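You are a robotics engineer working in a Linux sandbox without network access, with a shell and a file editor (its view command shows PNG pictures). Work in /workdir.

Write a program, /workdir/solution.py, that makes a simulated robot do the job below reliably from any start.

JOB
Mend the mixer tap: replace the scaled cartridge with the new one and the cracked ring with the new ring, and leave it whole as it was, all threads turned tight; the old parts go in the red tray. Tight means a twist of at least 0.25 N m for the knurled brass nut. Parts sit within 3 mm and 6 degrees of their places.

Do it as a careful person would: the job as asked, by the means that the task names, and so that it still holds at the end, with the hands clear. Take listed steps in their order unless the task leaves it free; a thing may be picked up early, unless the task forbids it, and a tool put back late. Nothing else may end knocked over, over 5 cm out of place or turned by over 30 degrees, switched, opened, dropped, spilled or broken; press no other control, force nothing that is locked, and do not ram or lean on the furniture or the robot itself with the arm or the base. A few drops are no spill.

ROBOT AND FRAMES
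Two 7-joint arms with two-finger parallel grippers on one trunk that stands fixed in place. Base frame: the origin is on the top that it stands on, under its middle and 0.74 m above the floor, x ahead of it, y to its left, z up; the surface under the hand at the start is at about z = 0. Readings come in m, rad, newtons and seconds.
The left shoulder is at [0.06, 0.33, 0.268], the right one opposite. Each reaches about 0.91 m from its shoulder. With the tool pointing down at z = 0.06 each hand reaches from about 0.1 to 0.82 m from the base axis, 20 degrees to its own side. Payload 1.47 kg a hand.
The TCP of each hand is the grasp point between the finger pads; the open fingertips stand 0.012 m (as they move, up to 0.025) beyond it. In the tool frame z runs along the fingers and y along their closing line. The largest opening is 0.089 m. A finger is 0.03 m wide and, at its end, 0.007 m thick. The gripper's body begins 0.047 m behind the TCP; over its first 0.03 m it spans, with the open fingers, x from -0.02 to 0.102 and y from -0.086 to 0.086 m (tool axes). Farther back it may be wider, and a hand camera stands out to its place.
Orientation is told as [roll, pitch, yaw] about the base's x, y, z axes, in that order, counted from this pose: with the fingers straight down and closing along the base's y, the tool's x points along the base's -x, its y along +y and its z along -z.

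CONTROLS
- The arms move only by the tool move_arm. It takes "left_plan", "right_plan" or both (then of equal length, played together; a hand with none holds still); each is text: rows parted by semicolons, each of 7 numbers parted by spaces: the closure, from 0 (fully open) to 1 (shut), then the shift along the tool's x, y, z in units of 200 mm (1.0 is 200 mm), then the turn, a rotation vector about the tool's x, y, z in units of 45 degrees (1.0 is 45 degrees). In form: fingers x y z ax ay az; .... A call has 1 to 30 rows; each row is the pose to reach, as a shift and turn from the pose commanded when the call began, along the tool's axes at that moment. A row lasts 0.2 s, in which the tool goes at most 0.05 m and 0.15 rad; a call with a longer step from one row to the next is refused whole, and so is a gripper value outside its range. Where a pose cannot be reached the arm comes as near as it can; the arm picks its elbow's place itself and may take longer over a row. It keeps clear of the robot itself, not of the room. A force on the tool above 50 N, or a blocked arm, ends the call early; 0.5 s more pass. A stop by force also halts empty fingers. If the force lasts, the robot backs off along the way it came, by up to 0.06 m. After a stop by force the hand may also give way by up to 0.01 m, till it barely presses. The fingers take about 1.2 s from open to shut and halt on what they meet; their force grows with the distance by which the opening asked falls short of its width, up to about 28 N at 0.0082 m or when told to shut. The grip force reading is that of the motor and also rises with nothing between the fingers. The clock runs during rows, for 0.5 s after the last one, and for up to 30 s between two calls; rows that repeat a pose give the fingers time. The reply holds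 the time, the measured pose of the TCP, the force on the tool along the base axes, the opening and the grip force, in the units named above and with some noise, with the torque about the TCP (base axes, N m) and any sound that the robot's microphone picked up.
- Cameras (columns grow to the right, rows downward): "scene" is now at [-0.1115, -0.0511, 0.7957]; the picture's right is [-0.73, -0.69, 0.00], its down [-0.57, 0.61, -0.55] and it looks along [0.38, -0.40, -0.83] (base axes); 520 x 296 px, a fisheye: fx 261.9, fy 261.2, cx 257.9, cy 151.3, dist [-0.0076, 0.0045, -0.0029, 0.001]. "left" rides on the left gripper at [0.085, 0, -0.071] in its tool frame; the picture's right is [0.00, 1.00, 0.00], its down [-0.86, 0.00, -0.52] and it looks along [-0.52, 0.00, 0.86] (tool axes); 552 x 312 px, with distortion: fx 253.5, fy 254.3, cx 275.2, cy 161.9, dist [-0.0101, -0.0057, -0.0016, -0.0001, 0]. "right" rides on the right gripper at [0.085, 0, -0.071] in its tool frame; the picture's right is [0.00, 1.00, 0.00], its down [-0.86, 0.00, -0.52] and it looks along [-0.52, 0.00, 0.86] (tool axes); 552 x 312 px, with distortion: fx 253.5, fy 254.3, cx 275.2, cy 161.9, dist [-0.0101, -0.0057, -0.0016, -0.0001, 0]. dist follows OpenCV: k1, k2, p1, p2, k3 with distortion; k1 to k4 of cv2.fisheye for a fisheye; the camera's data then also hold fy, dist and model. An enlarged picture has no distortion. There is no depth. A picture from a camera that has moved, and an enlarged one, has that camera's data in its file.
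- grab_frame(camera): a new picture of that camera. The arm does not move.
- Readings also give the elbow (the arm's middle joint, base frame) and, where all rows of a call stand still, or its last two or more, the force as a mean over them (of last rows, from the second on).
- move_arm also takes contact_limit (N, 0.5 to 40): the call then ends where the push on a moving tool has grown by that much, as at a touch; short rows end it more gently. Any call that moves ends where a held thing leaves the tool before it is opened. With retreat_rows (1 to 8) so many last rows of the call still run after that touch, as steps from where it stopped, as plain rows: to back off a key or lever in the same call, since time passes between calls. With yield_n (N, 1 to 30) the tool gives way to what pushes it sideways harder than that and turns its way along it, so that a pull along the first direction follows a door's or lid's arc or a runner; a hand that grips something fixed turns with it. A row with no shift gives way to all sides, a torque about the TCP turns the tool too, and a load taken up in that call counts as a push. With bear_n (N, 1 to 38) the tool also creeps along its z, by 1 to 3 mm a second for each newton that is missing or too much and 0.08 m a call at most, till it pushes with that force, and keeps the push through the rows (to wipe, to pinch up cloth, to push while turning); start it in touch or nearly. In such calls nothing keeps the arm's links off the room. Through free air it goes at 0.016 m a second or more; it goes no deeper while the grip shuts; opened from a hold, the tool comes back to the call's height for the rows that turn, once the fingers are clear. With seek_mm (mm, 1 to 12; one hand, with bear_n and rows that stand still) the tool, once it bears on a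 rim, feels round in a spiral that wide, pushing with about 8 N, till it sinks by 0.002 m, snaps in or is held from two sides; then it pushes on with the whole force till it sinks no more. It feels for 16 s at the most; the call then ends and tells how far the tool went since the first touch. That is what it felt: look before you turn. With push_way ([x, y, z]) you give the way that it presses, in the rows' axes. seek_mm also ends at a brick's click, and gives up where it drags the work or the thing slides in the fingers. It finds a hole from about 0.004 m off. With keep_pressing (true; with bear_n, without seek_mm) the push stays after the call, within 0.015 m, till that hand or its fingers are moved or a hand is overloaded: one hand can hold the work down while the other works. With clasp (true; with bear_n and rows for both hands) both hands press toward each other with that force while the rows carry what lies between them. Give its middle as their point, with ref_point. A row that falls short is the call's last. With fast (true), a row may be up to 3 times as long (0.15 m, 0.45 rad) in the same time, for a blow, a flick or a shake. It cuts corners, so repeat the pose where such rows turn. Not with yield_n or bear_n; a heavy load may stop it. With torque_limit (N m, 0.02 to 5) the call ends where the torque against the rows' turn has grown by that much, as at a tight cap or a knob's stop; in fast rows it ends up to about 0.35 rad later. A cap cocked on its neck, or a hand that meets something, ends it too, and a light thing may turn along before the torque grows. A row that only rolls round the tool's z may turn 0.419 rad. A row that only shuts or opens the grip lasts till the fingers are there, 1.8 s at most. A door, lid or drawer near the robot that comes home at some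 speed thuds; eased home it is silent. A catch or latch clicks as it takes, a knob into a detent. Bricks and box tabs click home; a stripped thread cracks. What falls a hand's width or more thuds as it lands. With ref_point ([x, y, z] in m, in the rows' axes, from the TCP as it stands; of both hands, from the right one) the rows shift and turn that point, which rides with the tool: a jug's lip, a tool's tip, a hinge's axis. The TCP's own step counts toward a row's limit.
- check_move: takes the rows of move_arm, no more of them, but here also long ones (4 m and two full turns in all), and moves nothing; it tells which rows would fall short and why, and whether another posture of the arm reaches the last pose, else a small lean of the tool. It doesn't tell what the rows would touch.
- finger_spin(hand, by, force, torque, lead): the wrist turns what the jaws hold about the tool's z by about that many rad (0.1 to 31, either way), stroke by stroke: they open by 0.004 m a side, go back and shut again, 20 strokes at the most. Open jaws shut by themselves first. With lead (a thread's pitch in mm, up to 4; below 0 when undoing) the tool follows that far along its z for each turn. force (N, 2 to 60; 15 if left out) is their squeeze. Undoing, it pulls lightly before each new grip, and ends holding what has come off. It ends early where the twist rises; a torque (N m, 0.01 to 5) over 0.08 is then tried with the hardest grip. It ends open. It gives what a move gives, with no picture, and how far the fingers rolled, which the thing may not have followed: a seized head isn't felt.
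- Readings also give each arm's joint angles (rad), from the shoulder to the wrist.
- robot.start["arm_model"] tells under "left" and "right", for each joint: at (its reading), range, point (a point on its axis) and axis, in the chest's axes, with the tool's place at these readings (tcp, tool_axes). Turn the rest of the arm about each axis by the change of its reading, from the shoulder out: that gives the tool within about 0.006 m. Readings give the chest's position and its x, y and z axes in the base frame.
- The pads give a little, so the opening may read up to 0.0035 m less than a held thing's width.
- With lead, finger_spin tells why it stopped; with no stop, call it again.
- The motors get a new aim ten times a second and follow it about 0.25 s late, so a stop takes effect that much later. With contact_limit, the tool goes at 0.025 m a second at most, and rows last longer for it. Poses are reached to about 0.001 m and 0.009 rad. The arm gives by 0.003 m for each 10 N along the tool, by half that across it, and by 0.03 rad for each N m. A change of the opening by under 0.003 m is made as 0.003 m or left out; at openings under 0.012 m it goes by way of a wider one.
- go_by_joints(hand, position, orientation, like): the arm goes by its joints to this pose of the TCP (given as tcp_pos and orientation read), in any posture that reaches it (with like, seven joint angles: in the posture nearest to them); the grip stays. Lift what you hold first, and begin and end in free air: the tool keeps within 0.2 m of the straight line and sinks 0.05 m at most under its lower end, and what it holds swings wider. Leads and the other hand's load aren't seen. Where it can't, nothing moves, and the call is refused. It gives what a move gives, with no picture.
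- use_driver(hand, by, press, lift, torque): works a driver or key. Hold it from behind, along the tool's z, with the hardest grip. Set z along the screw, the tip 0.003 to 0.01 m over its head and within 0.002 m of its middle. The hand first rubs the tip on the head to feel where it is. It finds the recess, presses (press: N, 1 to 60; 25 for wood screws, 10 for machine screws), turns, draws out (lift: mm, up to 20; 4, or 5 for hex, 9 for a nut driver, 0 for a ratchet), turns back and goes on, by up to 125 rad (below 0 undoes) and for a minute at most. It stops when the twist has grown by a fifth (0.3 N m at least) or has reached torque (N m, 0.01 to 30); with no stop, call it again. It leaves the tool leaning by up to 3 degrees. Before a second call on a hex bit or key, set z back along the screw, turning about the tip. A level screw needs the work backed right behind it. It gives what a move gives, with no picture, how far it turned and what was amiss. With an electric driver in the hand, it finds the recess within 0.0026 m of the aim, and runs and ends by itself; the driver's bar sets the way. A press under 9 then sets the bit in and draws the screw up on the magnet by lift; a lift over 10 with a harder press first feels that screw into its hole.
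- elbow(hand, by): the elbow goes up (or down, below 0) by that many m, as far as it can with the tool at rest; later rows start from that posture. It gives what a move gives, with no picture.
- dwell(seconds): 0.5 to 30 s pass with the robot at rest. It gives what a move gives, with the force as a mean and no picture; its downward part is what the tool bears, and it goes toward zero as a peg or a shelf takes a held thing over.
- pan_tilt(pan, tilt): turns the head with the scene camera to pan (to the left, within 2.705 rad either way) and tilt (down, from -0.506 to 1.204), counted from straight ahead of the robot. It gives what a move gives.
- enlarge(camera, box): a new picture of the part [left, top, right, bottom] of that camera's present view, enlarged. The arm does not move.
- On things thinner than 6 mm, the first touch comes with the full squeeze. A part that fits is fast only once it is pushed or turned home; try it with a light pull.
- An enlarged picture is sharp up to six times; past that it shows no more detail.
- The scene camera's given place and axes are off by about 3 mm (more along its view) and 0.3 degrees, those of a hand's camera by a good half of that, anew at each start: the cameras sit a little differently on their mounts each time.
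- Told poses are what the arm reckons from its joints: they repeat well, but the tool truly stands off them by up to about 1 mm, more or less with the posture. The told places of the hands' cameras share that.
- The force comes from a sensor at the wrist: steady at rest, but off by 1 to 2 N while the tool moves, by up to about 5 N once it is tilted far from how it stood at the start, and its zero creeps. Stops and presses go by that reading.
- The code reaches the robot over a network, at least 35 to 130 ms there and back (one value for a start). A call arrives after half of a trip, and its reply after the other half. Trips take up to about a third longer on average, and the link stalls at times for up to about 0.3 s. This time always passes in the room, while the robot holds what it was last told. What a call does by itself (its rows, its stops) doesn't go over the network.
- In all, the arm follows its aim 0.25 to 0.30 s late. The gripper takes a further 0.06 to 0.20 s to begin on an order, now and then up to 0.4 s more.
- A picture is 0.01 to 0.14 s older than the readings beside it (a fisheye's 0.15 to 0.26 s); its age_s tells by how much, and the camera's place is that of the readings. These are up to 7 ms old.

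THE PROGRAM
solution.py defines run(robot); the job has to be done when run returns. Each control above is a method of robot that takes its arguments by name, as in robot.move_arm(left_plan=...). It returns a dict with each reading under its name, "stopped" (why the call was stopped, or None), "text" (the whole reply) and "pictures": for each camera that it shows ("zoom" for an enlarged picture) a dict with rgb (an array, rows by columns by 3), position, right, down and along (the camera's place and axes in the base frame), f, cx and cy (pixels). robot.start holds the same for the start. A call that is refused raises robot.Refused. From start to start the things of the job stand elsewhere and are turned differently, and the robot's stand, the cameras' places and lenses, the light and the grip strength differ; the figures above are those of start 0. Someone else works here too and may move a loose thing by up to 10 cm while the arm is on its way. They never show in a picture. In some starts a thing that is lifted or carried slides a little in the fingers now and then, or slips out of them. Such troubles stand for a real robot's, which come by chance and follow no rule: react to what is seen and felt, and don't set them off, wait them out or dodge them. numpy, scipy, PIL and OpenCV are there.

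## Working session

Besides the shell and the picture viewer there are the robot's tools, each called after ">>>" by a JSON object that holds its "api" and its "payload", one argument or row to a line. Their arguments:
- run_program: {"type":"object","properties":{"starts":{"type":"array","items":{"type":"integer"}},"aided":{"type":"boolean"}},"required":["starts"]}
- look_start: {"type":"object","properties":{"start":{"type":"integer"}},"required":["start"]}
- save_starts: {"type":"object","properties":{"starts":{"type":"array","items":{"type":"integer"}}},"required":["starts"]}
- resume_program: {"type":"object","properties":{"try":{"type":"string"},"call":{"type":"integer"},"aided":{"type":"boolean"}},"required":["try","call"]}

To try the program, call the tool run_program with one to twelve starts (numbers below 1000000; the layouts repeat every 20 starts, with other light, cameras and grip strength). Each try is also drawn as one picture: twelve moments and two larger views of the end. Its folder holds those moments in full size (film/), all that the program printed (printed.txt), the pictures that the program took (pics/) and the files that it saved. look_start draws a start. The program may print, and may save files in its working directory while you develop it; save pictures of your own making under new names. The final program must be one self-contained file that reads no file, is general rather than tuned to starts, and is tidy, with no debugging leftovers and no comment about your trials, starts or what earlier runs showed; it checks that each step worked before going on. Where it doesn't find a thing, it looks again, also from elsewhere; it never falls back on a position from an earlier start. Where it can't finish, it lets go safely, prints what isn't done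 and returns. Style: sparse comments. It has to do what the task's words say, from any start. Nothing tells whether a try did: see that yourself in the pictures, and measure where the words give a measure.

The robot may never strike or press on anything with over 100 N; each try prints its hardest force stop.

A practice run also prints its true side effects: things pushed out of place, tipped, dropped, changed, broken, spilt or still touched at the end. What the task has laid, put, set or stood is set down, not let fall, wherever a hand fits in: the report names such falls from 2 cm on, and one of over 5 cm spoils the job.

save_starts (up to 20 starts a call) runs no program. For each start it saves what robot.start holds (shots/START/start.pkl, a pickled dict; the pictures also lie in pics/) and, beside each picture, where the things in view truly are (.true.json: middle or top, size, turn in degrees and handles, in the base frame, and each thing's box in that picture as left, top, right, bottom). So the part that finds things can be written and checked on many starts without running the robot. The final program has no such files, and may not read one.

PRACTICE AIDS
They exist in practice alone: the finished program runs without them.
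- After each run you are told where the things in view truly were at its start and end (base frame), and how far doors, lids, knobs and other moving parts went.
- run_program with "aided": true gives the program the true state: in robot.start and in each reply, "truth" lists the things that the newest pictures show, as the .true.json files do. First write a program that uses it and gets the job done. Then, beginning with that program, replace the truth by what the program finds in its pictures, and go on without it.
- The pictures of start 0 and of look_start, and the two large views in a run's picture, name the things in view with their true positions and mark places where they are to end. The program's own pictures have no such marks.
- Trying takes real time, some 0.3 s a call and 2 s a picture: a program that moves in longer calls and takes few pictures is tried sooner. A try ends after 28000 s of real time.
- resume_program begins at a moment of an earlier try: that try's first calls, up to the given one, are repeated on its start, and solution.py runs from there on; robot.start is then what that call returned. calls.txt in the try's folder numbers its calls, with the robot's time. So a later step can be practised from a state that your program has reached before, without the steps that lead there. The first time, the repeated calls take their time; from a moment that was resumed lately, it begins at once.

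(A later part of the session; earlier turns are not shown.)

```bash
cd /workdir && sed -n 331,800p dev/p4.py; cat dev/p5.py
```

```text
                sights.append((view.picture, view.pixel([*pose.xy, level])))
        if len(sights) < 3:
            self.sight_plate(0.11)
            raise Miss("the tap cannot be seen well enough")

        def misfit(x, *some):
            misses = [View(picture, x[:6]).point(pixel, level) - x[6:] for picture, pixel in some]
            return np.r_[np.ravel(misses) / 0.0002, x[:3] / 0.002, x[3:6] / 0.003]

        results = [least_squares(misfit, np.r_[arm.fix, self.tap.xy], x_scale=0.001, args=some)
                   for count in range(3, len(sights) + 1) for some in combinations(sights, count)]
        x = min(results, key=lambda result: result.cost - 3 * len(result.fun)).x
        arm.fix, arm.calibrated = x[:6], True
        self.table.tap = Pose(np.r_[x[6:], 0], self.tap.yaw)

    def feel_for(self, part, margin, force=0):
        """Finds by a touch from above, or a push of that force, whether and how high the part sits in the tap."""
        arm = self.arm
        seated = part.seat + part.crown + FINGERTIP
        near = np.linalg.norm(arm.place[:2] - self.tap.xy) < 0.02
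        self.travel(self.tap.xy, seated + margin, arm.yaw if near else self.best_yaw(self.tap.xy, seated, 0))
        arm.set_gap(0 if part.sides else 0.026)
        touched = arm.touch_down(seated - 0.005) and arm.tcp[2] > seated - 0.003
        for _ in range(2 if touched and force else 0):
            arm.go(rest=8, bear_n=force, yield_n=3)
            snapped = "snap" in arm.reply["text"]
            arm.rise(0.01)
            arm.aim([*self.tap.xy, arm.place[2]], arm.yaw)
            arm.touch_down(seated - 0.005)
            if snapped:
                break
        proud = arm.tcp[2] - seated
        arm.rise(0.02)
        if proud < -0.0025:
            return False
        part.pose, part.proud = None, proud if proud > 0.002 else 0.0
        self.stack.append(part)
        return True

    # ---- finding loose parts

    def search(self, part):
        """Looks for a loose part round about where it was, from several sides, then again less strictly."""
        middle = part.pose.xy
        for strictness, away, turn, tilts in product((1, 0.7), (0, 0.2), (PI, PI / 2, -PI / 2, 0.6), part.tilts):
            with suppress(Miss):
                xy = middle + away * unit(self.arm.azimuth(middle) + turn)
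                pose = self.look_out(part, tilts, strictness * part.tilts[tilts], xy, turn)
                if pose:
                    return pose
        raise Trouble(f"the {part.name} is not to be found")

    def look_out(self, part, tilts, least, xy, turn):
        over = self.open_air(xy)
        self.travel(over, 0.235, self.arm.azimuth(over) + turn, FULL_GAP)
        guesses = [guess for guess in self.candidates(part, tilts, xy) if guess.score > 0.8 * least]
        while guesses:
            alike = [guess for guess in guesses if np.linalg.norm(guess.xy - guesses[0].xy) < 0.04]
            guesses = [guess for guess in guesses if guess not in alike]
            pose = self.confirm(part, alike, turn)
            pose = pose.score > least + 0.07 * self.failures(pose.xy) and self.orient(part, pose)
            if pose:
                return pose
        return None

    def examine(self, part, guess, reach):
        if part is self.lever and not guess.tilt:
            return self.measure(part, guess, 0.015) or Pose(guess.place)
        extent = 0.085 if part.handle else max(part.radius, part.height / 2) + 0.01
        view = self.arm.close_up(guess.place, extent, max(part.height, 2 * part.radius * abs(np.sin(guess.tilt))))
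        return judge(view, part.profile, guess, reach, bool(part.handle)) if view else Pose(guess.place)

    def candidates(self, part, tilts, xy):
        """Poses round xy that look like the part from where the hand is, the best first."""
        arm, view = self.arm, self.arm.frame()
        if part is self.lever and tilts == (0,):
            pose = self.spot_lever(arm, view, 0)
            return [Pose(np.r_[pose.xy, self.table.floor(pose.xy)], pose.yaw, pose.score)] if pose else []
        places = xy + grid(steps(0.17, 0.002), steps(0.17, 0.002)).reshape(-1, 2)
        places = places[~self.table.under_leaflet(places, -0.02)]
        for known in [self.tap] + [other.pose for other in self.standing()]:
            places = places[np.linalg.norm(places - known.xy, axis=1) > 0.028]
        if LEANING in tilts:
            places = places[room(self.heights(), [(0, 0, part.radius, 0)], places, [0])[0] < 0.002]
        if not len(places):
            return []
        places = np.c_[places, self.table.floor(places) * (LEANING not in tilts)]
        poses = [self.examine(part, guess, 0.005) for tilt in tilts for guess in scan(view, part.profile, tilt, places)]
        return sorted(poses, key=lambda pose: -pose.score)

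    def confirm(self, part, guesses, turn):
        """Looks at a place from another side, where only the true one of the guesses still fits."""
        arm, xy = self.arm, self.open_air(guesses[0].xy)
        self.travel(xy, CRUISE, arm.azimuth(xy) + turn + 1.4 * np.sign(turn))
        poses = [self.examine(part, guess, 0.002) for guess in guesses]
        for guess, pose in zip(guesses, poses):
            pose.score = (guess.score + 2 * pose.score) / 3
        return max(poses, key=lambda pose: pose.score)

    def orient(self, part, guess):
        """Finds what a first look does not tell: how a cartridge is turned, and which end of a cup is its top."""
        arm, yaw = self.arm, self.arm.yaw
        if guess.tilt == LYING and not part.sides:
            ends = {yaw: self.open_air(guess.xy - 0.08 * unit(yaw)) for yaw in (guess.yaw, guess.yaw + PI)}
            yaw = max(ends, key=lambda yaw: (guess.xy - ends[yaw]) @ unit(yaw) + min(arm.ease(ends[yaw], yaw), 0.4))
            self.travel(ends[yaw], CRUISE, yaw)
            view = arm.close_up(guess.place, part.radius + 0.01, 2 * part.radius)
            top_first = view and shows_bore(view, part.profile, Pose(guess.place, yaw, tilt=LYING))
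            return Pose(guess.place, yaw if top_first else yaw + PI, guess.score, LYING)
        if guess.tilt or part.sides < 4:
            return guess
        if part is self.new_cartridge:
            self.travel(self.open_air(guess.xy + 0.07 * unit(yaw)), CRUISE, yaw)
        view = arm.close_up(guess.place, part.radius + 0.008, part.height)
        if not view or part is self.old_cartridge:
            return view and fit(view, cartridge_outline, guess, (0.003, 0.003, 0), PI / 4)
        pose = fit(view, shoulder_outline, guess, (0.004, 0.004, 0))
        pose.yaw = lug_yaw(view, pose.place)
        return None if pose.yaw is None else pose

    def locate(self, part):
        """Finds a part that is not where it was, in the tap or on the table, and there stands it free."""
        if not part.pose or part.pose.score:
            return
        self.use_arm_for(part.pose.xy)
        if np.linalg.norm(part.pose.xy - self.tap.xy) < 0.11 and self.feel_for(part, 0.06):
            return
        for _ in range(8):
            pose = self.search(part)
            self.use_arm_for(pose.xy)
            if not pose.tilt and self.grasp(part, pose)[1] > 0:
                part.pose = pose
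                return
            self.lose(part, pose.xy)
            if not (part is self.lever and abs(pose.tilt) == LYING and self.topple(part, pose)):
                self.rescue(part, pose)
        raise Trouble(f"the {part.name} cannot be stood up")

    # ---- standing fallen parts up

    def topple(self, part, pose):
        """Pushes a part that lies on its side over onto its foot; returns whether there was room for that."""
        arm, way = self.arm, np.r_[np.sign(pose.tilt) * unit(pose.yaw), 0]
        start = pose.place - (part.height / 2 + 0.02) * way + [0, 0, 1.65 * part.radius + FINGERTIP]
        yaws = pose.yaw + ALL_YAWS[::6]
        merit = self.merit(start[:2], start[2], 0, yaws)
        if merit.max() < 0:
            return False
        self.travel(start[:2], start[2] + 0.04, yaws[merit.argmax()], 0)
        blocked = arm.touch_down(start[2]) or arm.go(
            start + 0.015 * way, start + (part.height + 0.022) * way + [0, 0, 0.008], step=0.003, contact_limit=8)
        arm.rise(0.06)
        return not blocked

    def rate(self, part, hold):
        """How good a hold is; best are those that tip the part toward upright."""
        merit = self.merit(hold.place[:2], hold.place[2], hold.gap, np.array([hold.yaw]), part, hold.pitch)[0]
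        return merit + (hold.tips and merit > -0.008) - 0.01 * abs(np.sin(2 * hold.turn)) - 0.005 * abs(hold.pitch)

    def seize(self, hold):
        """Feels its way in along the fingers and shuts them; returns whether they have the part."""
        arm, back = self.arm, pointing_down(hold.yaw, hold.pitch) @ [0, 0, -0.07]
        with suppress(Miss):
            self.travel((hold.place + back)[:2], HIGH, hold.yaw, hold.gap)
            arm.go(arm.place, yaw=hold.yaw, pitch=hold.pitch)
            arm.go(hold.place + back, hold.place, step=0.01, contact_limit=5)
            if np.linalg.norm(arm.tcp - hold.place) < 0.016:
                arm.set_gap(0)
                if hold.least < arm.gap < hold.gap - 0.018:
                    return True
                arm.set_gap(hold.gap)
            arm.back_off(0.07)
        return False

    def rescue(self, part, pose):
        """Takes a part that has fallen over or is hemmed in, and puts it in the open, tipped toward upright."""
        arm, merits = self.arm, {hold: self.rate(part, hold) for hold in holds(part, pose)}
        best = sorted(merits, key=merits.get, reverse=True)[2 * self.failures(pose.xy):]
        hold = next((hold for hold in best[:4] if merits[hold] > -0.5 and self.seize(hold)), None)
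        if not hold:
            self.failed_at.append(pose.xy)
            return
        self.held, self.grip, arm.load = part, Pose(np.array([0, 0, -0.03])), arm.gap
        last = STEEP if hold.tips else hold.pitch
        stances = (hold.turn, last), (0, -SLANT if pose.tilt and not hold.tips else 0)
        discs = [(*turned(disc[:2], turn), *disc[2:]) for turn, pitch in stances
                 for disc in hand_discs(0.03, hold.gap, pitch)]
        for a, r in part.footprint:
            middle = pose.xy + a * unit(pose.yaw + abs(pose.tilt)) - hold.place[:2]
            discs.append((*turned(middle, hold.turn - hold.yaw), r + 0.025, 0))
        xy, yaw = self.free_place(discs, stances)
        arm.back_off(0.035)
        self.travel(xy, HIGH, yaw + hold.turn, pitch=hold.pitch)
        arm.go([*xy, 0.12], yaw=yaw + hold.turn, pitch=last)
        arm.touch_down(0.02, 3)
        arm.set_gap(hold.gap)
        self.lose(part, xy)
        arm.back_off(0.1)

    # ---- handling

    def grasp(self, part, pose):
        """The best yaw to take the part at, which also suits the tap, and how well the hand fits in."""
        turns = np.linspace(0, 2 * PI, part.sides or 24, endpoint=False)
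        here = self.merit(pose.xy, pose.place[2] + part.hold, part.opening, pose.yaw + turns, part)
        there = self.merit(self.tap.xy, part.seat + part.hold, part.opening, self.tap.yaw + turns)
        merit = here + there - 0.1 * (here < 0)
        if part is self.new_cartridge:
            merit[1::2] += 0.01
        return pose.yaw + turns[merit.argmax()], here[merit.argmax()]

    def pick(self, part, *then):
        """Takes the part from the tap or the table, with an arm that also reaches where it goes then."""
        self.locate(part)
        place = part.pose or self.in_tap(part)
        self.use_arm_for(place.xy, *then)
        arm, yaw = self.arm, self.grasp(part, place)[0]
        if part in self.stack:
            pose = self.sight_tap(yaw)
        else:
            self.travel(place.xy, place.place[2] + HOVER, yaw, part.opening)
            pose = self.measure(part, place, 0.008)
        if pose and part.sides:
            yaw = pose.yaw + whole(yaw - pose.yaw, part.sides)
        reached = pose and self.reach_round(part, pose, yaw)
        if reached and part is self.nut and part in self.stack:
            self.unscrew()
        elif reached:
            arm.set_gap(0)
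        if not (reached and -0.004 < arm.gap - part.width < 0.002):
            arm.set_gap(part.opening)
            if part.pose or part.proud:
                self.lose(part, place.xy)
                self.failed_at.append(place.xy)
            raise Miss(f"the fingers did not get the {part.name}")
        self.held, part.pose, arm.load = part, None, part.width
        if part in self.stack:
            self.pull_off()

    def reach_round(self, part, pose, yaw):
        """Lowers the open fingers round the part and notes how it stands between them."""
        arm = self.arm
        above = pose.place[2] + part.height + 0.035
        self.travel(pose.xy, above, yaw, part.opening)
        if np.linalg.norm(arm.tcp[:2] - pose.xy) > 0.0006:
            arm.aim([*pose.xy, above], yaw)
        if arm.touch_down(pose.place[2] + part.hold, 6):
            return False
        view = arm.close_up(pose.place, part.radius + 0.006, part.height)
        pose = self.measure(part, pose, 0.003, view) or part.proud and pose
        if pose:
            frame = about_z(yaw_of(arm.axes))
            turn = whole(pose.yaw - yaw, 4) if part.sides == 4 else wrap(pose.yaw - yaw_of(arm.axes))
            self.grip = Pose((pose.place - arm.tcp) @ frame * [1, 0, 1], turn)
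            free = pose if part in self.stack else fit(view, part.outline, pose, (0.003, 0.003, 0.003), step=0.0003)
            self.bias = (free.place - pose.place) @ frame
        return bool(pose)

    def unscrew(self):
        """Undoes the nut in long strokes till it follows a light pull."""
        arm = self.arm
        place, yaw = arm.place, arm.azimuth(arm.place) + 0.6
        for _ in range(9):
            arm.set_gap(self.nut.opening)
            arm.aim(place, yaw)
            arm.set_gap(0)
            if not arm.go(place + [0, 0, 0.0016], yaw=yaw + 5, torque_limit=0.5):
                place = place + [0, 0, 0.0016]
            if all(self.follows(place + [0, 0, lift]) for lift in (0.003, 0.006)):
                return

    def follows(self, place):
        self.arm.go(place, rest=2)
        return self.arm.push > -3

    def pull_off(self):
        """Pulls the held part out of the tap, gently enough that the tap stays standing."""
        arm, part = self.arm, self.held
        start, weight = arm.tcp[2], 2.5
        for _ in range(25):
            arm.go(arm.place + [0, 0, 0.002], rest=0)
            risen = arm.tcp[2] - start
            if risen > 0.003 and arm.push > -weight:
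                self.stack, part.proud = [other for other in self.stack if other is not part], 0.0
                return
            if risen > 0.008 and arm.push < -22:
                break
        arm.go_to_height(start, step=0.003)
        self.let_go()
        if part not in self.stack:
            self.lose(part, self.tap.xy)
        raise Miss(f"the {part.name} does not come off")

    def check_grip(self):
        """Measures how the held part sits in the fingers now; it may have slid."""
        arm, part, grip = self.arm, self.held, self.grip
        yaw = yaw_of(arm.axes)
        guess = Pose(arm.tcp + about_z(yaw) @ grip.place, yaw + grip.yaw)
        view = arm.close_up(guess.place - [0, 0, 0.014], part.radius + 0.006, part.height + 0.02)
        pose = fit(view, part.outline, guess, (0.002, 0.002, 0), 0.25 if part.handle else 0)
        slid = fit(view, part.outline, Pose(guess.place - [0, 0, 0.006], pose.yaw), (0.004, 0.004, 0.012))
        slid.place = slid.place - about_z(yaw) @ self.bias
        if abs(slid.place[2] - guess.place[2]) > 0.0012 and slid.score > 1.1 * pose.score:
            pose = slid
        if pose.score > 0.12:
            self.grip = Pose((pose.place - arm.tcp) @ about_z(yaw), wrap(pose.yaw - yaw))

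    def foot(self):
        return self.arm.tcp + about_z(self.arm.yaw) @ self.grip.place

    def let_go(self):
        self.arm.set_gap(self.held.opening)
        self.held = None

    def set_down(self, xy, yaw):
        arm, part = self.arm, self.held
        floor = self.table.floor(xy)
        self.travel(xy, floor + part.hold + 0.028, yaw)
        self.check_grip()
        arm.touch_down(floor + 0.02, 3)
        guess = Pose(np.r_[self.foot()[:2], floor], yaw + self.grip.yaw)
        self.let_go()
        part.pose = guess
        arm.go_to_height(HOVER, rest=2)
        part.pose = self.measure(part, guess, 0.005) or guess
        if not part.pose.score:
            raise Miss(f"the {part.name} does not stand where it was put")

    def park(self):
        """Stands the held part on a free place near the tap."""
        part, ahead = self.held, np.cos(self.grip.yaw)
        discs = hand_discs(part.hold, part.opening) + [(a * ahead, 0, r, 0) for a, r in part.footprint]
        self.set_down(*self.free_place(discs))
        if part is self.new_cartridge:
            self.lose(part, part.pose.xy)

    def offer(self):
        """Lowers the held part into the tap, turned as it was there, till the tap guides it."""
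        arm, part = self.arm, self.held
        for _ in range(2):
            self.sight_tap(self.tap.yaw - self.grip.yaw)
            self.check_grip()
            yaw = self.tap.yaw - self.grip.yaw
            xy, hang = self.tap.xy - turned(self.grip.xy, yaw), -self.grip.place[2]
            self.travel(xy, arm.place[2], yaw)
            arm.aim([*xy, max(part.entry, self.summit()) + 0.005 + hang], yaw)
            arm.touch_down(part.seat + hang - 0.001)
            if self.foot()[2] > part.guided:
                self.check_grip()
            stuck = np.inf
            while part.guided < self.foot()[2] < stuck - 0.002:
                stuck = self.foot()[2]
                arm.go(rest=1, bear_n=9, seek_mm=3)
            if self.foot()[2] <= part.guided:
                self.table.tap = Pose(np.r_[self.foot()[:2], 0], self.tap.yaw)
                return
        raise Miss(f"the {part.name} does not go in")

    def push_in(self):
        arm, part = self.arm, self.held
        yaw = arm.yaw
        arm.go(rest=12, bear_n=part.push, yield_n=3)
        for turn in (0.06, -0.06, 0.12, -0.12) if part is self.new_cartridge else ():
            if self.foot()[2] > part.seat + 0.003:
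                arm.go(arm.place, yaw=yaw + turn, rest=6, bear_n=part.push, yield_n=3)

    def screw_on(self):
        return any(self.arm.spin(by=30, lead=2, force=25, torque=0.1) and self.tighten() for _ in range(5))

    def tighten(self):
        """Turns the nut on in small steps; returns whether the wrist has felt that it is tight."""
        arm, part = self.arm, self.nut
        yaw = arm.azimuth(arm.place) + 3.5
        arm.go(arm.place, yaw=yaw, gap=part.opening, rest=2)
        pose = self.measure(part, self.in_tap(part), 0.007)
        if not pose:
            return False
        self.table.tap = Pose(pose.place * [1, 1, 0], self.tap.yaw)
        arm.aim(pose.place + [0, 0, part.hold], yaw)
        slack, twists = arm.twist, [0.0]
        arm.set_gap(0)
        for _ in range(40):
            arm.go(arm.place, yaw=arm.yaw - (0.025 if max(twists) > 0.12 else 0.05))
            twists.append(arm.twist - slack)
            if max(twists) > 0.5 or sum(twist > TIGHT for twist in twists) > 5:
                return True
        return False

    # ---- the steps

    def find_spare(self, part):
        tray = self.table.parts_tray
        part.pose = part.pose or Pose(tray.place if tray else 2 * self.tap.place - self.table.red_tray.place)
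        self.locate(part)

    def put_aside(self, part):
        self.pick(part)
        self.park()

    def discard(self, part):
        self.pick(part, self.table.red_tray.xy)
        arm, tray = self.arm, self.table.red_tray
        tray = self.sight_red_tray(self.best_yaw(tray.xy, TRAY_FLOOR + part.hold, part.opening))
        way = unit(tray.yaw) * np.sign(unit(tray.yaw) @ (arm.shoulder - tray.xy))
        xy = tray.xy + (0.042 if part.sides else -0.005) * way
        self.set_down(xy, self.best_yaw(xy, TRAY_FLOOR + part.hold, part.opening))
        if outside(self.sight_red_tray(arm.yaw), part.pose.xy, TRAY) > -part.radius:
            raise Miss(f"the {part.name} is not in the red tray")

    def fit_on(self, part):
        self.locate(part)
        if part in self.stack:
            self.put_aside(part)
        if part.sides:
            self.sight_plate(0.006)
        self.pick(part)
        self.offer()
        tight = part is not self.nut or self.screw_on()
        if part.push:
            self.push_in()
        self.let_go()
        self.lose(part, self.tap.xy)
        if not self.feel_for(part, part.guided - part.seat + 0.005, 38 if part.push else 0) or part.proud or not tight:
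            raise Miss(f"the {part.name} is not home")

    def persist(self, step, part):
        for tries_left in range(6, -1, -1):
            try:
                if self.held:
                    self.pull_off()
                    self.park()
                return step(part)
            except (Miss, self.robot.Refused) as miss:
                if isinstance(miss, Slipped):
                    self.lose(part, self.arm.place[:2])
                    self.arm.set_gap(2 * part.radius + 0.02)
                if not tries_left:
                    raise

    def work(self):
        self.survey()
        while self.steps:
            self.persist(*self.steps[0])
            self.steps.pop(0)
        self.sight_tap(self.arm.yaw)
        self.withdraw(self.arm)

    def give_up(self):
        """Puts down what is held, where it is if there is no better way, and takes the hand away."""
        def put_away():
            self.pull_off()
            self.park()

        def put_straight_down():
            self.arm.touch_down(0.02)
            self.let_go()

        for way in (put_away, put_straight_down):
            with suppress(Trouble, self.robot.Refused):
                if self.held:
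                    way()
        with suppress(Trouble, self.robot.Refused):
            if self.arm:
                self.withdraw(self.arm)


def run(robot):
    job = Job(robot)
    try:
        job.work()
    except (Trouble, robot.Refused) as trouble:
        job.give_up()
        left = [f"{step.__name__.replace('_', ' ')} ({part.name})" for step, part in job.steps]
        print(f"Stopped: {trouble}. Not done: {', '.join(left) or 'the last look'}.")
    else:
        print("The tap is mended, and the old parts are in the red tray.")
```

```bash
cd /workdir && ls -d */ | head -50; ls runs 2>/dev/null | tail -20; cat dev/L.sh dev/lg dev/mk dev/fin dev/ed.py; cat dev/dropper.py dev/t6.py dev/t7.py
```

```text
dev/
pics/
runs/
shots/
start0/
028_start19
029_start40
029_start41
029_start42
029_start43
029_start44
029_start45
030_start40
031_start12
031_start13
031_start14
031_start15
031_start16
031_start40
032_start0
032_start13
032_start15
032_start2
032_start6
032_start9
F='s/discard[:a-z_]*\/pick[:a-z_]*\///; s/put_aside[:a-z_]*\/pick[:a-z_]*\///; s/locate\///; s/:[a-z_]*//; s/<lambda>\///; s/search\/look_out\///; s/knurled brass //; s/chrome //; s/stops so far.*//; s/{.name.*//; s/the commanded pose is now.*//'
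L () { awk -v a=$2 -v b=$3 '/^[0-9]/{n=$1} n>=a && n<=b' /workdir/runs/$1/log.txt | grep -v "^[0-9]* pic" | grep -v judge | sed "$F"'; s/, /,/g; s/\b0\.\([0-9]\)/.\1/g; s/ M \[[^]]*\]//; s/stopped in row \([0-9]*\) ([a-z]* hand): the force on the tool changed.*/CONTACT\1/; s/{.contact_limit.*}/cl/; s/   */ /g' | cut -c1-${4:-150}; }
#!/bin/bash
# lg run from to
awk -v a=$2 -v b=$3 '/^[0-9]/{n=$1} n>=a && n<=b' /workdir/runs/$1/log.txt | sed 's/fit_on[:\/]//; s/\[[-.0-9]*, [-.0-9]*, \([-.0-9]*\)\] F/y\1 F/; s/offer\///; s/bring\///; s/, /,/g; s/knurled brass //; s/chrome //; s/stopped in row \([0-9]*\) ([a-z]* hand): the force on the tool changed.*/CONTACT\1/; s/\b0\.\([0-9]\)/.\1/g; s/   */ /g; s/_outline//; s/contact_limit/cl/' | grep -v "^[0-9]* pic" | cut -c1-${4:-190}
#!/bin/bash
cd /workdir; cat dev/p1.py dev/p2.py dev/p3.py dev/p4.py "$@" dev/spy.py > solution.py; python3 -c "import ast;ast.parse(open('/workdir/solution.py').read())"
#!/bin/bash
cd /workdir; cat dev/p1.py dev/p2.py dev/p3.py dev/p4.py dev/p5.py > solution.py; python3 -c "import solution" && rm -rf __pycache__; wc -l solution.py
def sub(k, old, new):
    path='/workdir/dev/p%d.py'%k if isinstance(k,int) else k
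    s=open(path).read(); assert s.count(old)==1,(path,old[:70],s.count(old)); open(path,'w').write(s.replace(old,new))

NAMES={'lever':'chrome lever','cover':'chrome cover','nut':'knurled brass nut'}
class Dropper:
    """opens the fingers after a given number of carrying rows and reports it like a slip"""
    def __init__(s,job,S):
        s.job=job;s.S=S;s.left=None;s.r=S._r;S._r=s;s.start=s.r.start;s.Refused=s.r.Refused
    def __getattr__(s,n): return getattr(s.r,n)
    def move_arm(s,**kw):
        job=s.job;key=[k for k in kw if k.endswith('plan')][0];w=s.S.where()
        if s.left is None or not job.held or not job.arm.load or len(kw)>1 or 'pull_off' in w or 'rescue' in w: return s.r.move_arm(**kw)
        rows=kw[key].split(';')
        if len(rows)<=s.left: s.left-=len(rows);return s.r.move_arm(**kw)
        k=s.left;s.left=None
        rows=rows[:k+2]
        c='%.4f '%max(0,1-(job.held.width+0.012)/FULL_GAP)
        rows=[r if i<k-1 else c+r.split(' ',1)[1] for i,r in enumerate(rows)]
        s.r.move_arm(**{key:';'.join(rows)})
        r=dict(s.r.move_arm(**{key:c+'0 0 0 0 0 0;'+c+'0 0 0 0 0 0'}));r['stopped']='the held thing left the tool';s.S.log('      TESTDROP',job.held.name,k)
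        s.S.T.pop(NAMES.get(job.held.name,job.held.name),None)
        return r
def seed_of(S): return int(S.start['pictures']['left']['rgb'].astype(np.int64).sum())
def watch(job,S):
    def truth(part):
        t=S.T.get(NAMES.get(part.name,part.name))
        return t and 'rel%s y%d t%d z%d'%(np.round(local(job.tap,np.array(t['centre'][:2]))*1e3).astype(int),t['yaw'],t['tilt'],1e3*t['foot_top_z'][0])
    search=job.search
    def s2(part):
        n=S.n;first='find_spare' in S.where()
        try: p=search(part)
        except Trouble: print('  lost',part.name,truth(part));raise
        line='  found %s in %d: rel%s y%d t%d s%.2f | true %s'%(part.name,S.n-n,np.round(local(job.tap,p.xy)*1e3).astype(int),np.degrees(wrap(p.yaw)),np.degrees(p.tilt),p.score,truth(part))
        S.log('     ',S.n,line)
        if not first or S.n-n>16: print(S.n,line)
        return p
    job.search=s2
    rescue=job.rescue
    seize=job.seize
    def r2(h):
        n=S.n;r=seize(h);print('    seize',n,'turn%d %.1f %s gap%.2f'%(np.degrees(h.turn),h.pitch,h.tips,h.gap),r);return r
    job.seize=r2
def tweak(job,S): watch(job,S)
def tweak(job,S):
    D=Dropper(job,S);rng=np.random.default_rng(seed_of(S));Trouble.quiet=True;notes=[]
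    def truth(part): return S.T.get(NAMES.get(part.name,part.name))
    def tt(part):
        t=truth(part);return 't%d'%t['tilt'] if t else 't?'
    def wrapm(name,f):
        old=getattr(job,name)
        def g(*a):
            n=S.n;r=old(*a);f(n,r,*a);return r
        setattr(job,name,g)
    def found(n,p,part):
        t=truth(part);off=np.linalg.norm(np.array(t['centre'][:2])-p.xy)*1e3 if t else 999
        S.log('      FOUND',fmt(p),t)
        notes.append('%d[%d]:%d/%s%s'%(S.n,S.n-n,round(np.degrees(p.tilt)),tt(part),' OFF%d'%off if off>(48 if part.handle else 15) else ''))
    wrapm('search',found)
    wrapm('topple',lambda n,r,*a: r and notes.append('push'))
    wrapm('seize',lambda n,r,h: notes.append('%s%d,%.0f%s'%('G' if r else 'x',round(np.degrees(h.turn)),h.pitch,'T' if h.tips else 'h' if h.gap==0.04 else '')))
    cap=[1e9];look=job.look_out
    def look2(*a):
        if S.n>cap[0]: raise Trouble('cap')
        return look(*a)
    job.look_out=look2
    def work():
        job.survey()
        for part in (job.new_ring,job.new_cartridge): job.persist(job.find_spare,part)
        for part,count in PLAN(job):
            plain=0
            if not count: job.persist(job.put_aside,part)
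            for k in range(count):
                notes.clear();n0=S.n;cap[0]=n0+230
                if S.n>520: return
                try:
                    src=part in job.stack
                    job.persist(job.pick,part);D.left=int(rng.integers(3,13))
                    if not src: job.sight_tap(job.best_yaw(job.tap.xy,0.2,0.05))
                    job.park();D.left=None;continue
                except Slipped: D.left=None
                except Trouble as e:
                    print(part.name,n0,'PICKFAIL',e,*notes);D.left=None
                    if job.held: job.give_up()
                    if part in job.stack: return
                    job.parts.remove(part);break
                job.lose(part,job.arm.place[:2]);job.arm.set_gap(2*part.radius+0.02);n0=S.n
                try:
                    job.persist(lambda p: job.locate(p),part)
                    if part in job.stack: notes.append('intap');job.persist(job.put_aside,part)
                    t=truth(part);ok=t and (t['tilt']<6 or 'ring' in part.name and t['tilt']>174)
                    if len(notes)>1 or not ok or S.n-n0>25: print(part.name,n0,'ok' if ok else 'BAD',*notes)
                    else: plain+=1
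                except Trouble as e:
                    t=truth(part);print(part.name,n0,'FAIL',str(e)[-16:],*notes,t and (t['centre'],t['tilt']))
                    if job.held: job.give_up()
                    if part in job.stack: return
                    job.parts.remove(part);break
    job.work=work
def PLAN(job):
    k=int(job.arms[0].lens['rgb'].astype(np.int64).sum())%3
    return (((job.lever,5),(job.cover,3)),((job.lever,0),(job.cover,0),(job.nut,5)),((job.new_cartridge,4),(job.new_ring,2),(job.lever,3)))[k]
```

```bash
cd /workdir && cat dev/spy.py; . dev/L.sh; grep -n "body" runs/032_start13/log.txt | head -3 | cut -c1-700; L 032_start13 40 75 170
```

```text
import pickle, time, traceback, sys
class Spy:
    def __init__(s, robot):
        s._r=robot;s.start=robot.start;s.Refused=robot.Refused;s.T={};s.data=[];s.n=0;s.last=robot.start;s.job=None
        s.f=open('log.txt','w');s.note(robot.start,'start',{})
    def log(s,*a): print(*a,file=s.f,flush=True)
    def where(s):
        f=sys._getframe();o=[]
        while f:
            if isinstance(f.f_locals.get('self'),Job) and f.f_code.co_name not in('work','persist'):
                p=f.f_locals.get('part');o.append(f.f_code.co_name+(':'+p.name.replace(' ','_') if isinstance(p,Part) and not any(':' in x for x in o) else ''))
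            f=f.f_back
        return '/'.join(o[::-1])
    def note(s,r,call,kw):
        w=s.where()
        if 't' in r and call!='start':
            s.last=r
            h=kw.get('hand') or ('left' if 'left_plan' in kw else 'right')
            ex=[l[:150] for l in r['text'].split('\n') if not l.startswith(('left_','right_','t:','chest','head')) and 'joints allow' not in l]
            o={k:v for k,v in kw.items() if not k.endswith('plan') and k!='hand'}
            s.log(s.n,r['t'],w,h[0],call if call!='move_arm' else '',o or '',r[h+'_tcp_pos'],r[h+'_orientation'],'F',r[h+'_contact_force'],'M',r[h+'_moment'],'g',r[h+'_finger_gap'],round(r[h+'_finger_force']),*ex)
        for t in r.get('truth',[]):
            n=t['name']
            if n in s.T and 'centre' in t and n!='red towel':
                if np.linalg.norm(np.array(t['centre'])-s.T[n]['centre'])>.0015 or abs(t['yaw']-s.T[n]['yaw'])>1 or t['tilt']!=s.T[n]['tilt']: s.log('      TRUTH',n,t['centre'],t['yaw'],t['tilt'],t['foot_top_z'])
                else: continue
            s.T[n]=t
        for k,p in r.get('pictures',{}).items():
            q=dict(p);q['rgb']=cv2.imencode('.png',p['rgb'])[1]
            if call!='start': s.log(s.n,'pic',len(s.data),w,k)
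            s.data.append(dict(tag=w,cam=k,pic=q,n=s.n,truth={**s.T,**{t['name']:t for t in r.get('truth',[])}},fix=s.job.arm.fix if s.job and s.job.arm else np.zeros(6),hand=kw.get('camera'),read={a:b for a,b in s.last.items() if a not in('pictures','truth','text','arm_model')}))
    def __getattr__(s,name):
        def f(**kw):
            r=getattr(s._r,name)(**kw);s.n+=1;s.note(r,name,kw);return r
        return f
def fmt(p): return 'None' if not isinstance(p,Pose) else '(%.1f %.1f %.1f y%.1f s%.2f%s)'%(*(p.place*1e3),np.degrees(wrap(p.yaw)),p.score,' t%d'%np.degrees(p.tilt) if p.tilt else '')
def run(robot):
    S=Spy(robot);t0=time.time();job=S.job=Job(S);g=globals()
    def logged(name):
        f=g[name]
        def h(view,*a,**k):
            r=f(view,*a,**k)
            guess=[x for x in a if isinstance(x,Pose)][0]
            if name=='judge':
                for d in S.data[-2:]:
                    if d['pic']['position'] is view.picture['position']: d['judge']=(a[0],r.place,r.yaw,r.tilt,r.score,a[3])
            if getattr(a[0],'__name__','')!='outline': S.log('      ',name,getattr(a[0],'__name__',''),fmt(guess),'->',fmt(r))
            for d in S.data[-3:]:
                if d['pic']['position'] is view.picture['position'] and r and name!='judge' and hasattr(a[0],'__name__') and a[0].__name__!='outline': d.setdefault('fits',[]).append((getattr(a[0],'__name__','lever_outline'),r.place,r.yaw,r.score))
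            return r
        g[name]=h
    logged('fit');logged('find_dots');logged('judge')
    def ini(self,*a):
        Exception.__init__(self,*a);S.log('      RAISE',type(self).__name__,*a,S.where());getattr(Trouble,'quiet',0) or print(S.n,type(self).__name__,*a)
    Trouble.__init__=ini
    if 'tweak' in g: tweak(job,S)
    try: job.work();print('finished')
    except Trouble: job.give_up();print('gave up')
    except Exception: print(traceback.format_exc()[-360:]);S.log(traceback.format_exc())
    finally:
        pickle.dump(S.data,open('data.pkl','wb'));print('real',int(time.time()-t0),'sim',S.last['t'],'calls',S.n)
        for a in job.arms: S.log('fix',a.hand,np.round(a.fix*1e3,1))
126:88 117.3 put_aside/park/set_down:cover l  {'contact_limit': 3} [0.2118, 0.0964, 0.0523] [0.0, -0.004, -2.623] F [0.0, 0.0, -0.3] M [0.0, 0.0, 0.0] g 0.0525 26 left hand out of reach, approached as far as the arm can: row 3 (row 3: the arm would meet the robot's body; short by 0.003 m and 0.0 rad)
139:94 122.8 park/set_down:cover l  {'contact_limit': 3} [0.2123, 0.0956, 0.0517] [0.0, -0.002, -2.615] F [-0.1, 0.0, -0.4] M [0.0, -0.01, 0.0] g 0.0525 26 left hand out of reach, approached as far as the arm can: row 3 (row 3: the arm would meet the robot's body; short by 0.004 m and 0.0 rad)
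152:100 128.2 park/set_down:cover l  {'contact_limit': 3} [0.2118, 0.0965, 0.0537] [0.002, 0.005, -2.614] F [0.0, -0.1, -0.2] M [0.01, 0.01, 0.01] g 0.0525 26 left hand out of reach, approached as far as the arm can: row 3 (row 3: the arm would meet the robot's body; short by 0.006 m and 0.0 rad)
40 59.3 find_spare/confirm/travel l [.3999,.2781,.2342] [-.002,.002,-1.885] F [-.1,.2,.0] g .0888 0
41 60.5 find_spare/confirm/travel l [.3992,.2783,.2006] [-.002,.002,-1.895] F [.2,.0,.1] g .0888 0
 FOUND (399.6 278.3 4.0 y0.0 s0.63) 
43 63.4 find_spare/travel l [.3922,.3164,.2003] [.003,.0,3.094] F [.0,.0,.0] g .0888 0
44 64.6 find_spare/travel l [.3918,.3164,.2348] [.003,.0,3.098] F [.0,-.1,-.1] g .0888 0
49 68.8 find_spare/confirm/travel l [.3859,.3462,.2348] [.005,.002,-1.688] F [.1,.0,-.2] g .0888 0
50 70.0 find_spare/confirm/travel l [.3864,.3469,.2001] [-.001,-.002,-1.69] F [.1,.0,.0] g .0888 0
52 71.2 find_spare/orient/travel l [.3774,.2774,.1999] [-.001,.0,-1.69] F [.3,-.1,-.2] g .0888 0
53 72.4 find_spare/orient/travel l [.3779,.2782,.2] [-.001,-.002,-1.69] F [.0,-.1,.0] g .0888 0
 fit shoulder_outline (386.2 347.5 4.0 y0.0 s0.28) -> (385.8 347.8 4.0 y0.0 s0.53)
 FOUND (385.8 347.8 4.0 y-79.0 s0.53) 
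55 74.7 sight_tap/travel l [.3856,.0509,.1995] [-.004,.004,-2.461] F [.1,.0,.1] g .0888 0
56 75.9 sight_tap/travel l [.3868,.0517,.2005] [-.002,.004,-2.459] F [-.1,.0,.1] g .0888 0
 find_dots (386.0 51.6 133.0 y-140.9 s0.00) -> (385.8 51.4 133.0 y-140.0 s1.00)
58 77.3 reach_round/travel l [.386,.0517,.1959] [-.002,.003,-2.442] F [.2,.0,-.1] g .06 0
59 79.9 reach_round l cl [.3853,.0516,.1609] [-.002,.003,-2.442] F [.0,.0,-.1] g .06 0
 find_dots (385.8 51.4 133.0 y-140.0 s1.00) -> (385.8 51.6 133.0 y-140.1 s1.00)
61 81.7 put_aside/pick l [.3859,.0512,.161] [.004,.002,-2.442] F [.6,-.4,.6] g .0381 28
62 82.6 pull_off l [.3859,.0512,.161] [.004,.002,-2.442] F [1.8,-.9,-4.9] g .0381 28
63 83.4 pull_off l [.3859,.0512,.161] [.004,.002,-2.442] F [3.1,-1.4,-9.8] g .0381 28
64 84.2 pull_off l [.3864,.0509,.1677] [.004,.004,-2.442] F [-.1,.2,-.9] g .0381 28 heard: pop
 TRUTH lever [.36,.029,.154] -140.0 0 [.14,.168]
65 85.3 put_aside/park/set_down/travel l [.3862,.0521,.1991] [.002,.002,-2.442] F [.0,.0,-.7] g .0381 28
 TRUTH lever [.36,.03,.185] -140.0 0 [.171,.2]
66 87.1 put_aside/park/set_down/travel l [.3203,.1678,.1997] [.0,-.005,-2.094] F [.3,-.3,-.6] g .0381 28
 TRUTH lever [.303,.138,.186] -120.0 0 [.172,.201]
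67 89.3 put_aside/park/set_down/travel l [.3193,.1681,.0563] [-.002,-.003,-2.096] F [.1,.1,-.7] g .0381 28
 TRUTH lever [.302,.138,.043] -120.0 0 [.028,.057]
 fit lever_outline (319.5 168.5 28.4 y-120.3 s0.00) -> (319.1 168.2 28.4 y-119.6 s0.44)
 fit lever_outline (319.5 168.5 22.4 y-119.6 s0.00) -> (319.4 168.7 28.9 y-119.6 s0.46)
69 92.4 put_aside/park/set_down l cl [.3193,.168,.0279] [-.002,-.003,-2.096] F [-.1,.2,.4] g .0381 29 CONTACT10
 TRUTH lever [.302,.138,.014] -120.0 0 [.0,.028]
70 93.6 put_aside/park/set_down/let_go l [.3193,.168,.0279] [-.002,-.003,-2.096] F [-.1,-.1,.1] g .06 0
71 95.0 put_aside/park/set_down l [.3195,.1684,.1148] [-.002,-.005,-2.096] F [.1,.1,-.3] g .06 0
 find_dots (319.1 168.1 .0 y-119.6 s0.00) -> (319.7 168.4 .0 y-120.3 s1.00)
73 96.5 sight_tap/travel l [.3192,.168,.2006] [.0,-.005,-2.096] F [.1,.0,-.2] g .06 0
74 98.5 sight_tap/travel l [.3857,.0519,.1996] [-.002,.004,-2.178] F [.0,.0,.2] g .0888 0
75 100.5 sight_tap/travel l [.3866,.051,.1841] [-.002,.005,-2.178] F [.3,-.3,-.1] g .0888 0
```

```bash
cd /workdir && grep -l "meet the robot" runs/*/log.txt; grep -h "meet the robot" runs/0[23]*/log.txt | sed 's/ M \[[^]]*\]//' | cut -c1-330 | awk '!s[$3$4$5$6]++' | head -30
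```

```text
runs/019_start36/log.txt
runs/020_start20/log.txt
runs/023_start20/log.txt
runs/028_start18/log.txt
runs/031_start16/log.txt
runs/032_start13/log.txt
54 130.0  l   [0.3303, 0.4198, 0.1095] [0.005, 0.431, -2.815] F [0.1, -0.2, -0.1] g 0.0451 0 left hand out of reach, approached as far as the arm can: row 8 (row 8: the arm would meet the robot's body; short by 0.0 m and 0.122 rad)
55 130.8  l   [0.3303, 0.4201, 0.1094] [0.004, 0.429, -2.817] F [-0.3, -0.3, 0.0] g 0.0451 0 left hand out of reach, approached as far as the arm can: row 1 (row 1: the arm would meet the robot's body; short by 0.0 m and 0.14 rad)
118 183.3 put_aside/pick/locate/rescue:lever/travel r   [0.1753, -0.2691, 0.2599] [0.001, -0.002, -0.913] F [0.6, 0.2, 0.2] g 0.0579 0 right hand out of reach, approached as far as the arm can: row 4 (row 4: the arm would meet the robot's body; short by 0.006 m and 0.0 rad)
127 196.6 put_aside/pick/locate/rescue:lever/travel r   [0.1745, -0.2682, 0.2602] [0.005, 0.0, -0.908] F [0.4, 0.1, 0.5] g 0.0579 0 right hand out of reach, approached as far as the arm can: row 4 (row 4: the arm would meet the robot's body; short by 0.006 m and 0.0 rad)
136 209.8 put_aside/pick/locate/rescue:lever/travel r   [0.1724, -0.2701, 0.2596] [0.007, -0.001, -0.914] F [0.5, -0.1, 0.4] g 0.0579 0 right hand out of reach, approached as far as the arm can: row 4 (row 4: the arm would meet the robot's body; short by 0.003 m and 0.0 rad)
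145 223.2 put_aside/pick/locate/rescue:lever/travel r   [0.1695, -0.2718, 0.2594] [0.0, 0.0, -0.913] F [0.5, 0.0, 0.6] g 0.0579 0 right hand out of reach, approached as far as the arm can: row 5 (row 5: the arm would meet the robot's body; short by 0.037 m and 0.0 rad)
154 236.7 put_aside/pick/locate/rescue:lever/travel r   [0.1666, -0.2718, 0.2599] [0.001, 0.0, -0.911] F [0.4, 0.3, 0.1] g 0.0579 0 right hand out of reach, approached as far as the arm can: row 5 (row 5: the arm would meet the robot's body; short by 0.033 m and 0.0 rad)
501 1032.0 locate/rescue:cover/travel l   [0.3579, 0.0685, 0.2597] [-0.003, -0.653, 0.599] F [0.2, 0.2, 0.4] g 0.0536 27 left hand out of reach, approached as far as the arm can: row 5 (row 5: the arm would meet the robot's body; short by 0.003 m and 0.052 rad)
622 1178.1 park/set_down:cover/travel r   [0.3097, -0.2623, 0.1994] [0.004, -0.126, 2.049] F [-0.8, 0.0, -0.3] g 0.0532 27 right hand out of reach, approached as far as the arm can: row 20 (row 20: the arm would meet the robot's body; short by 0.023 m and 0.105 rad) hardest press of base, trunk or arm so far: 44 N stops so far: 
625 1181.5 park/set_down:cover/travel r   [0.3051, -0.2117, 0.204] [0.002, -0.084, 2.271] F [-0.9, -0.4, -0.3] g 0.0532 27 right hand out of reach, approached as far as the arm can: row 3 (row 3: the arm would meet the robot's body; short by 0.021 m and 0.087 rad) hardest press of base, trunk or arm so far: 44 N stops so far: 1
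628 1184.0 park/set_down:cover/travel r   [0.3049, -0.2105, 0.2074] [0.002, -0.084, 2.279] F [-0.9, -0.2, -0.2] g 0.0532 28 right hand out of reach, approached as far as the arm can: row 1 (row 1: the arm would meet the robot's body; short by 0.022 m and 0.087 rad) hardest press of base, trunk or arm so far: 44 N stops so far: 1
631 1186.4 park/set_down:cover/travel r   [0.3049, -0.2091, 0.2115] [0.002, -0.084, 2.279] F [-0.7, 0.0, -0.3] g 0.0532 27 right hand out of reach, approached as far as the arm can: row 1 (row 1: the arm would meet the robot's body; short by 0.021 m and 0.087 rad) hardest press of base, trunk or arm so far: 44 N stops so far: 1
634 1188.9 park/set_down:cover/travel r   [0.3044, -0.2074, 0.2157] [0.0, -0.075, 2.288] F [-1.1, -0.1, -0.5] g 0.0532 28 right hand out of reach, approached as far as the arm can: row 1 (row 1: the arm would meet the robot's body; short by 0.021 m and 0.087 rad) hardest press of base, trunk or arm so far: 44 N stops so far: 1
637 1191.4 park/set_down:cover/travel r   [0.3042, -0.2047, 0.2196] [0.0, -0.075, 2.297] F [-0.9, -0.1, -0.4] g 0.0532 27 right hand out of reach, approached as far as the arm can: row 1 (row 1: the arm would meet the robot's body; short by 0.019 m and 0.087 rad) hardest press of base, trunk or arm so far: 44 N stops so far: 1
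640 1193.8 give_up/put_away/park/set_down:cover/travel r   [0.3046, -0.2038, 0.2242] [0.0, -0.075, 2.305] F [-1.2, -0.1, -0.3] g 0.0532 27 right hand out of reach, approached as far as the arm can: row 1 (row 1: the arm would meet the robot's body; short by 0.02 m and 0.087 rad) hardest press of base, trunk or arm so far: 44 N s
641 1195.4 give_up/put_straight_down r  {'contact_limit': 4} [0.3041, -0.2037, 0.2099] [0.0, -0.075, 2.305] F [-0.8, 0.1, -0.3] g 0.0532 27 right hand out of reach, approached as far as the arm can: row 5 (row 5: the arm would meet the robot's body; short by 0.005 m and 0.0 rad) hardest press of base, trunk or arm so far: 44 N s
88 117.3 put_aside/park/set_down:cover l  {'contact_limit': 3} [0.2118, 0.0964, 0.0523] [0.0, -0.004, -2.623] F [0.0, 0.0, -0.3] g 0.0525 26 left hand out of reach, approached as far as the arm can: row 3 (row 3: the arm would meet the robot's body; short by 0.003 m and 0.0 rad)
94 122.8 park/set_down:cover l  {'contact_limit': 3} [0.2123, 0.0956, 0.0517] [0.0, -0.002, -2.615] F [-0.1, 0.0, -0.4] g 0.0525 26 left hand out of reach, approached as far as the arm can: row 3 (row 3: the arm would meet the robot's body; short by 0.004 m and 0.0 rad)
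130 155.1 give_up/put_away/park/set_down:cover l  {'contact_limit': 3} [0.2119, 0.0961, 0.0558] [-0.003, 0.002, -2.62] F [-0.1, -0.1, -0.5] g 0.0525 27 left hand out of reach, approached as far as the arm can: row 2 (row 2: the arm would meet the robot's body; short by 0.003 m and 0.0 rad)
132 156.9 give_up/put_straight_down l  {'contact_limit': 4} [0.2119, 0.0961, 0.0558] [-0.003, 0.002, -2.62] F [-0.1, 0.0, -0.5] g 0.0525 26 left hand out of reach, approached as far as the arm can: row 1 (row 1: the arm would meet the robot's body; short by 0.004 m and 0.0 rad)
```

```bash
cd /workdir && ls runs/032_start13 runs/032_start13/film; grep -l check_move dev/*.py; grep -h -A3 "check_move" runs/*/calls.txt | head -10 | cut -c1-300
```

```text
runs/032_start13:
calls.txt
data.pkl
film
film.png
log.txt
pics
printed.txt
solution.py

runs/032_start13/film:
00_0s.png
01_15s.png
02_33s.png
03_44s.png
04_59s.png
05_76s.png
06_87s.png
07_105s.png
08_117s.png
09_130s.png
10_154s.png
11_165s.png
```

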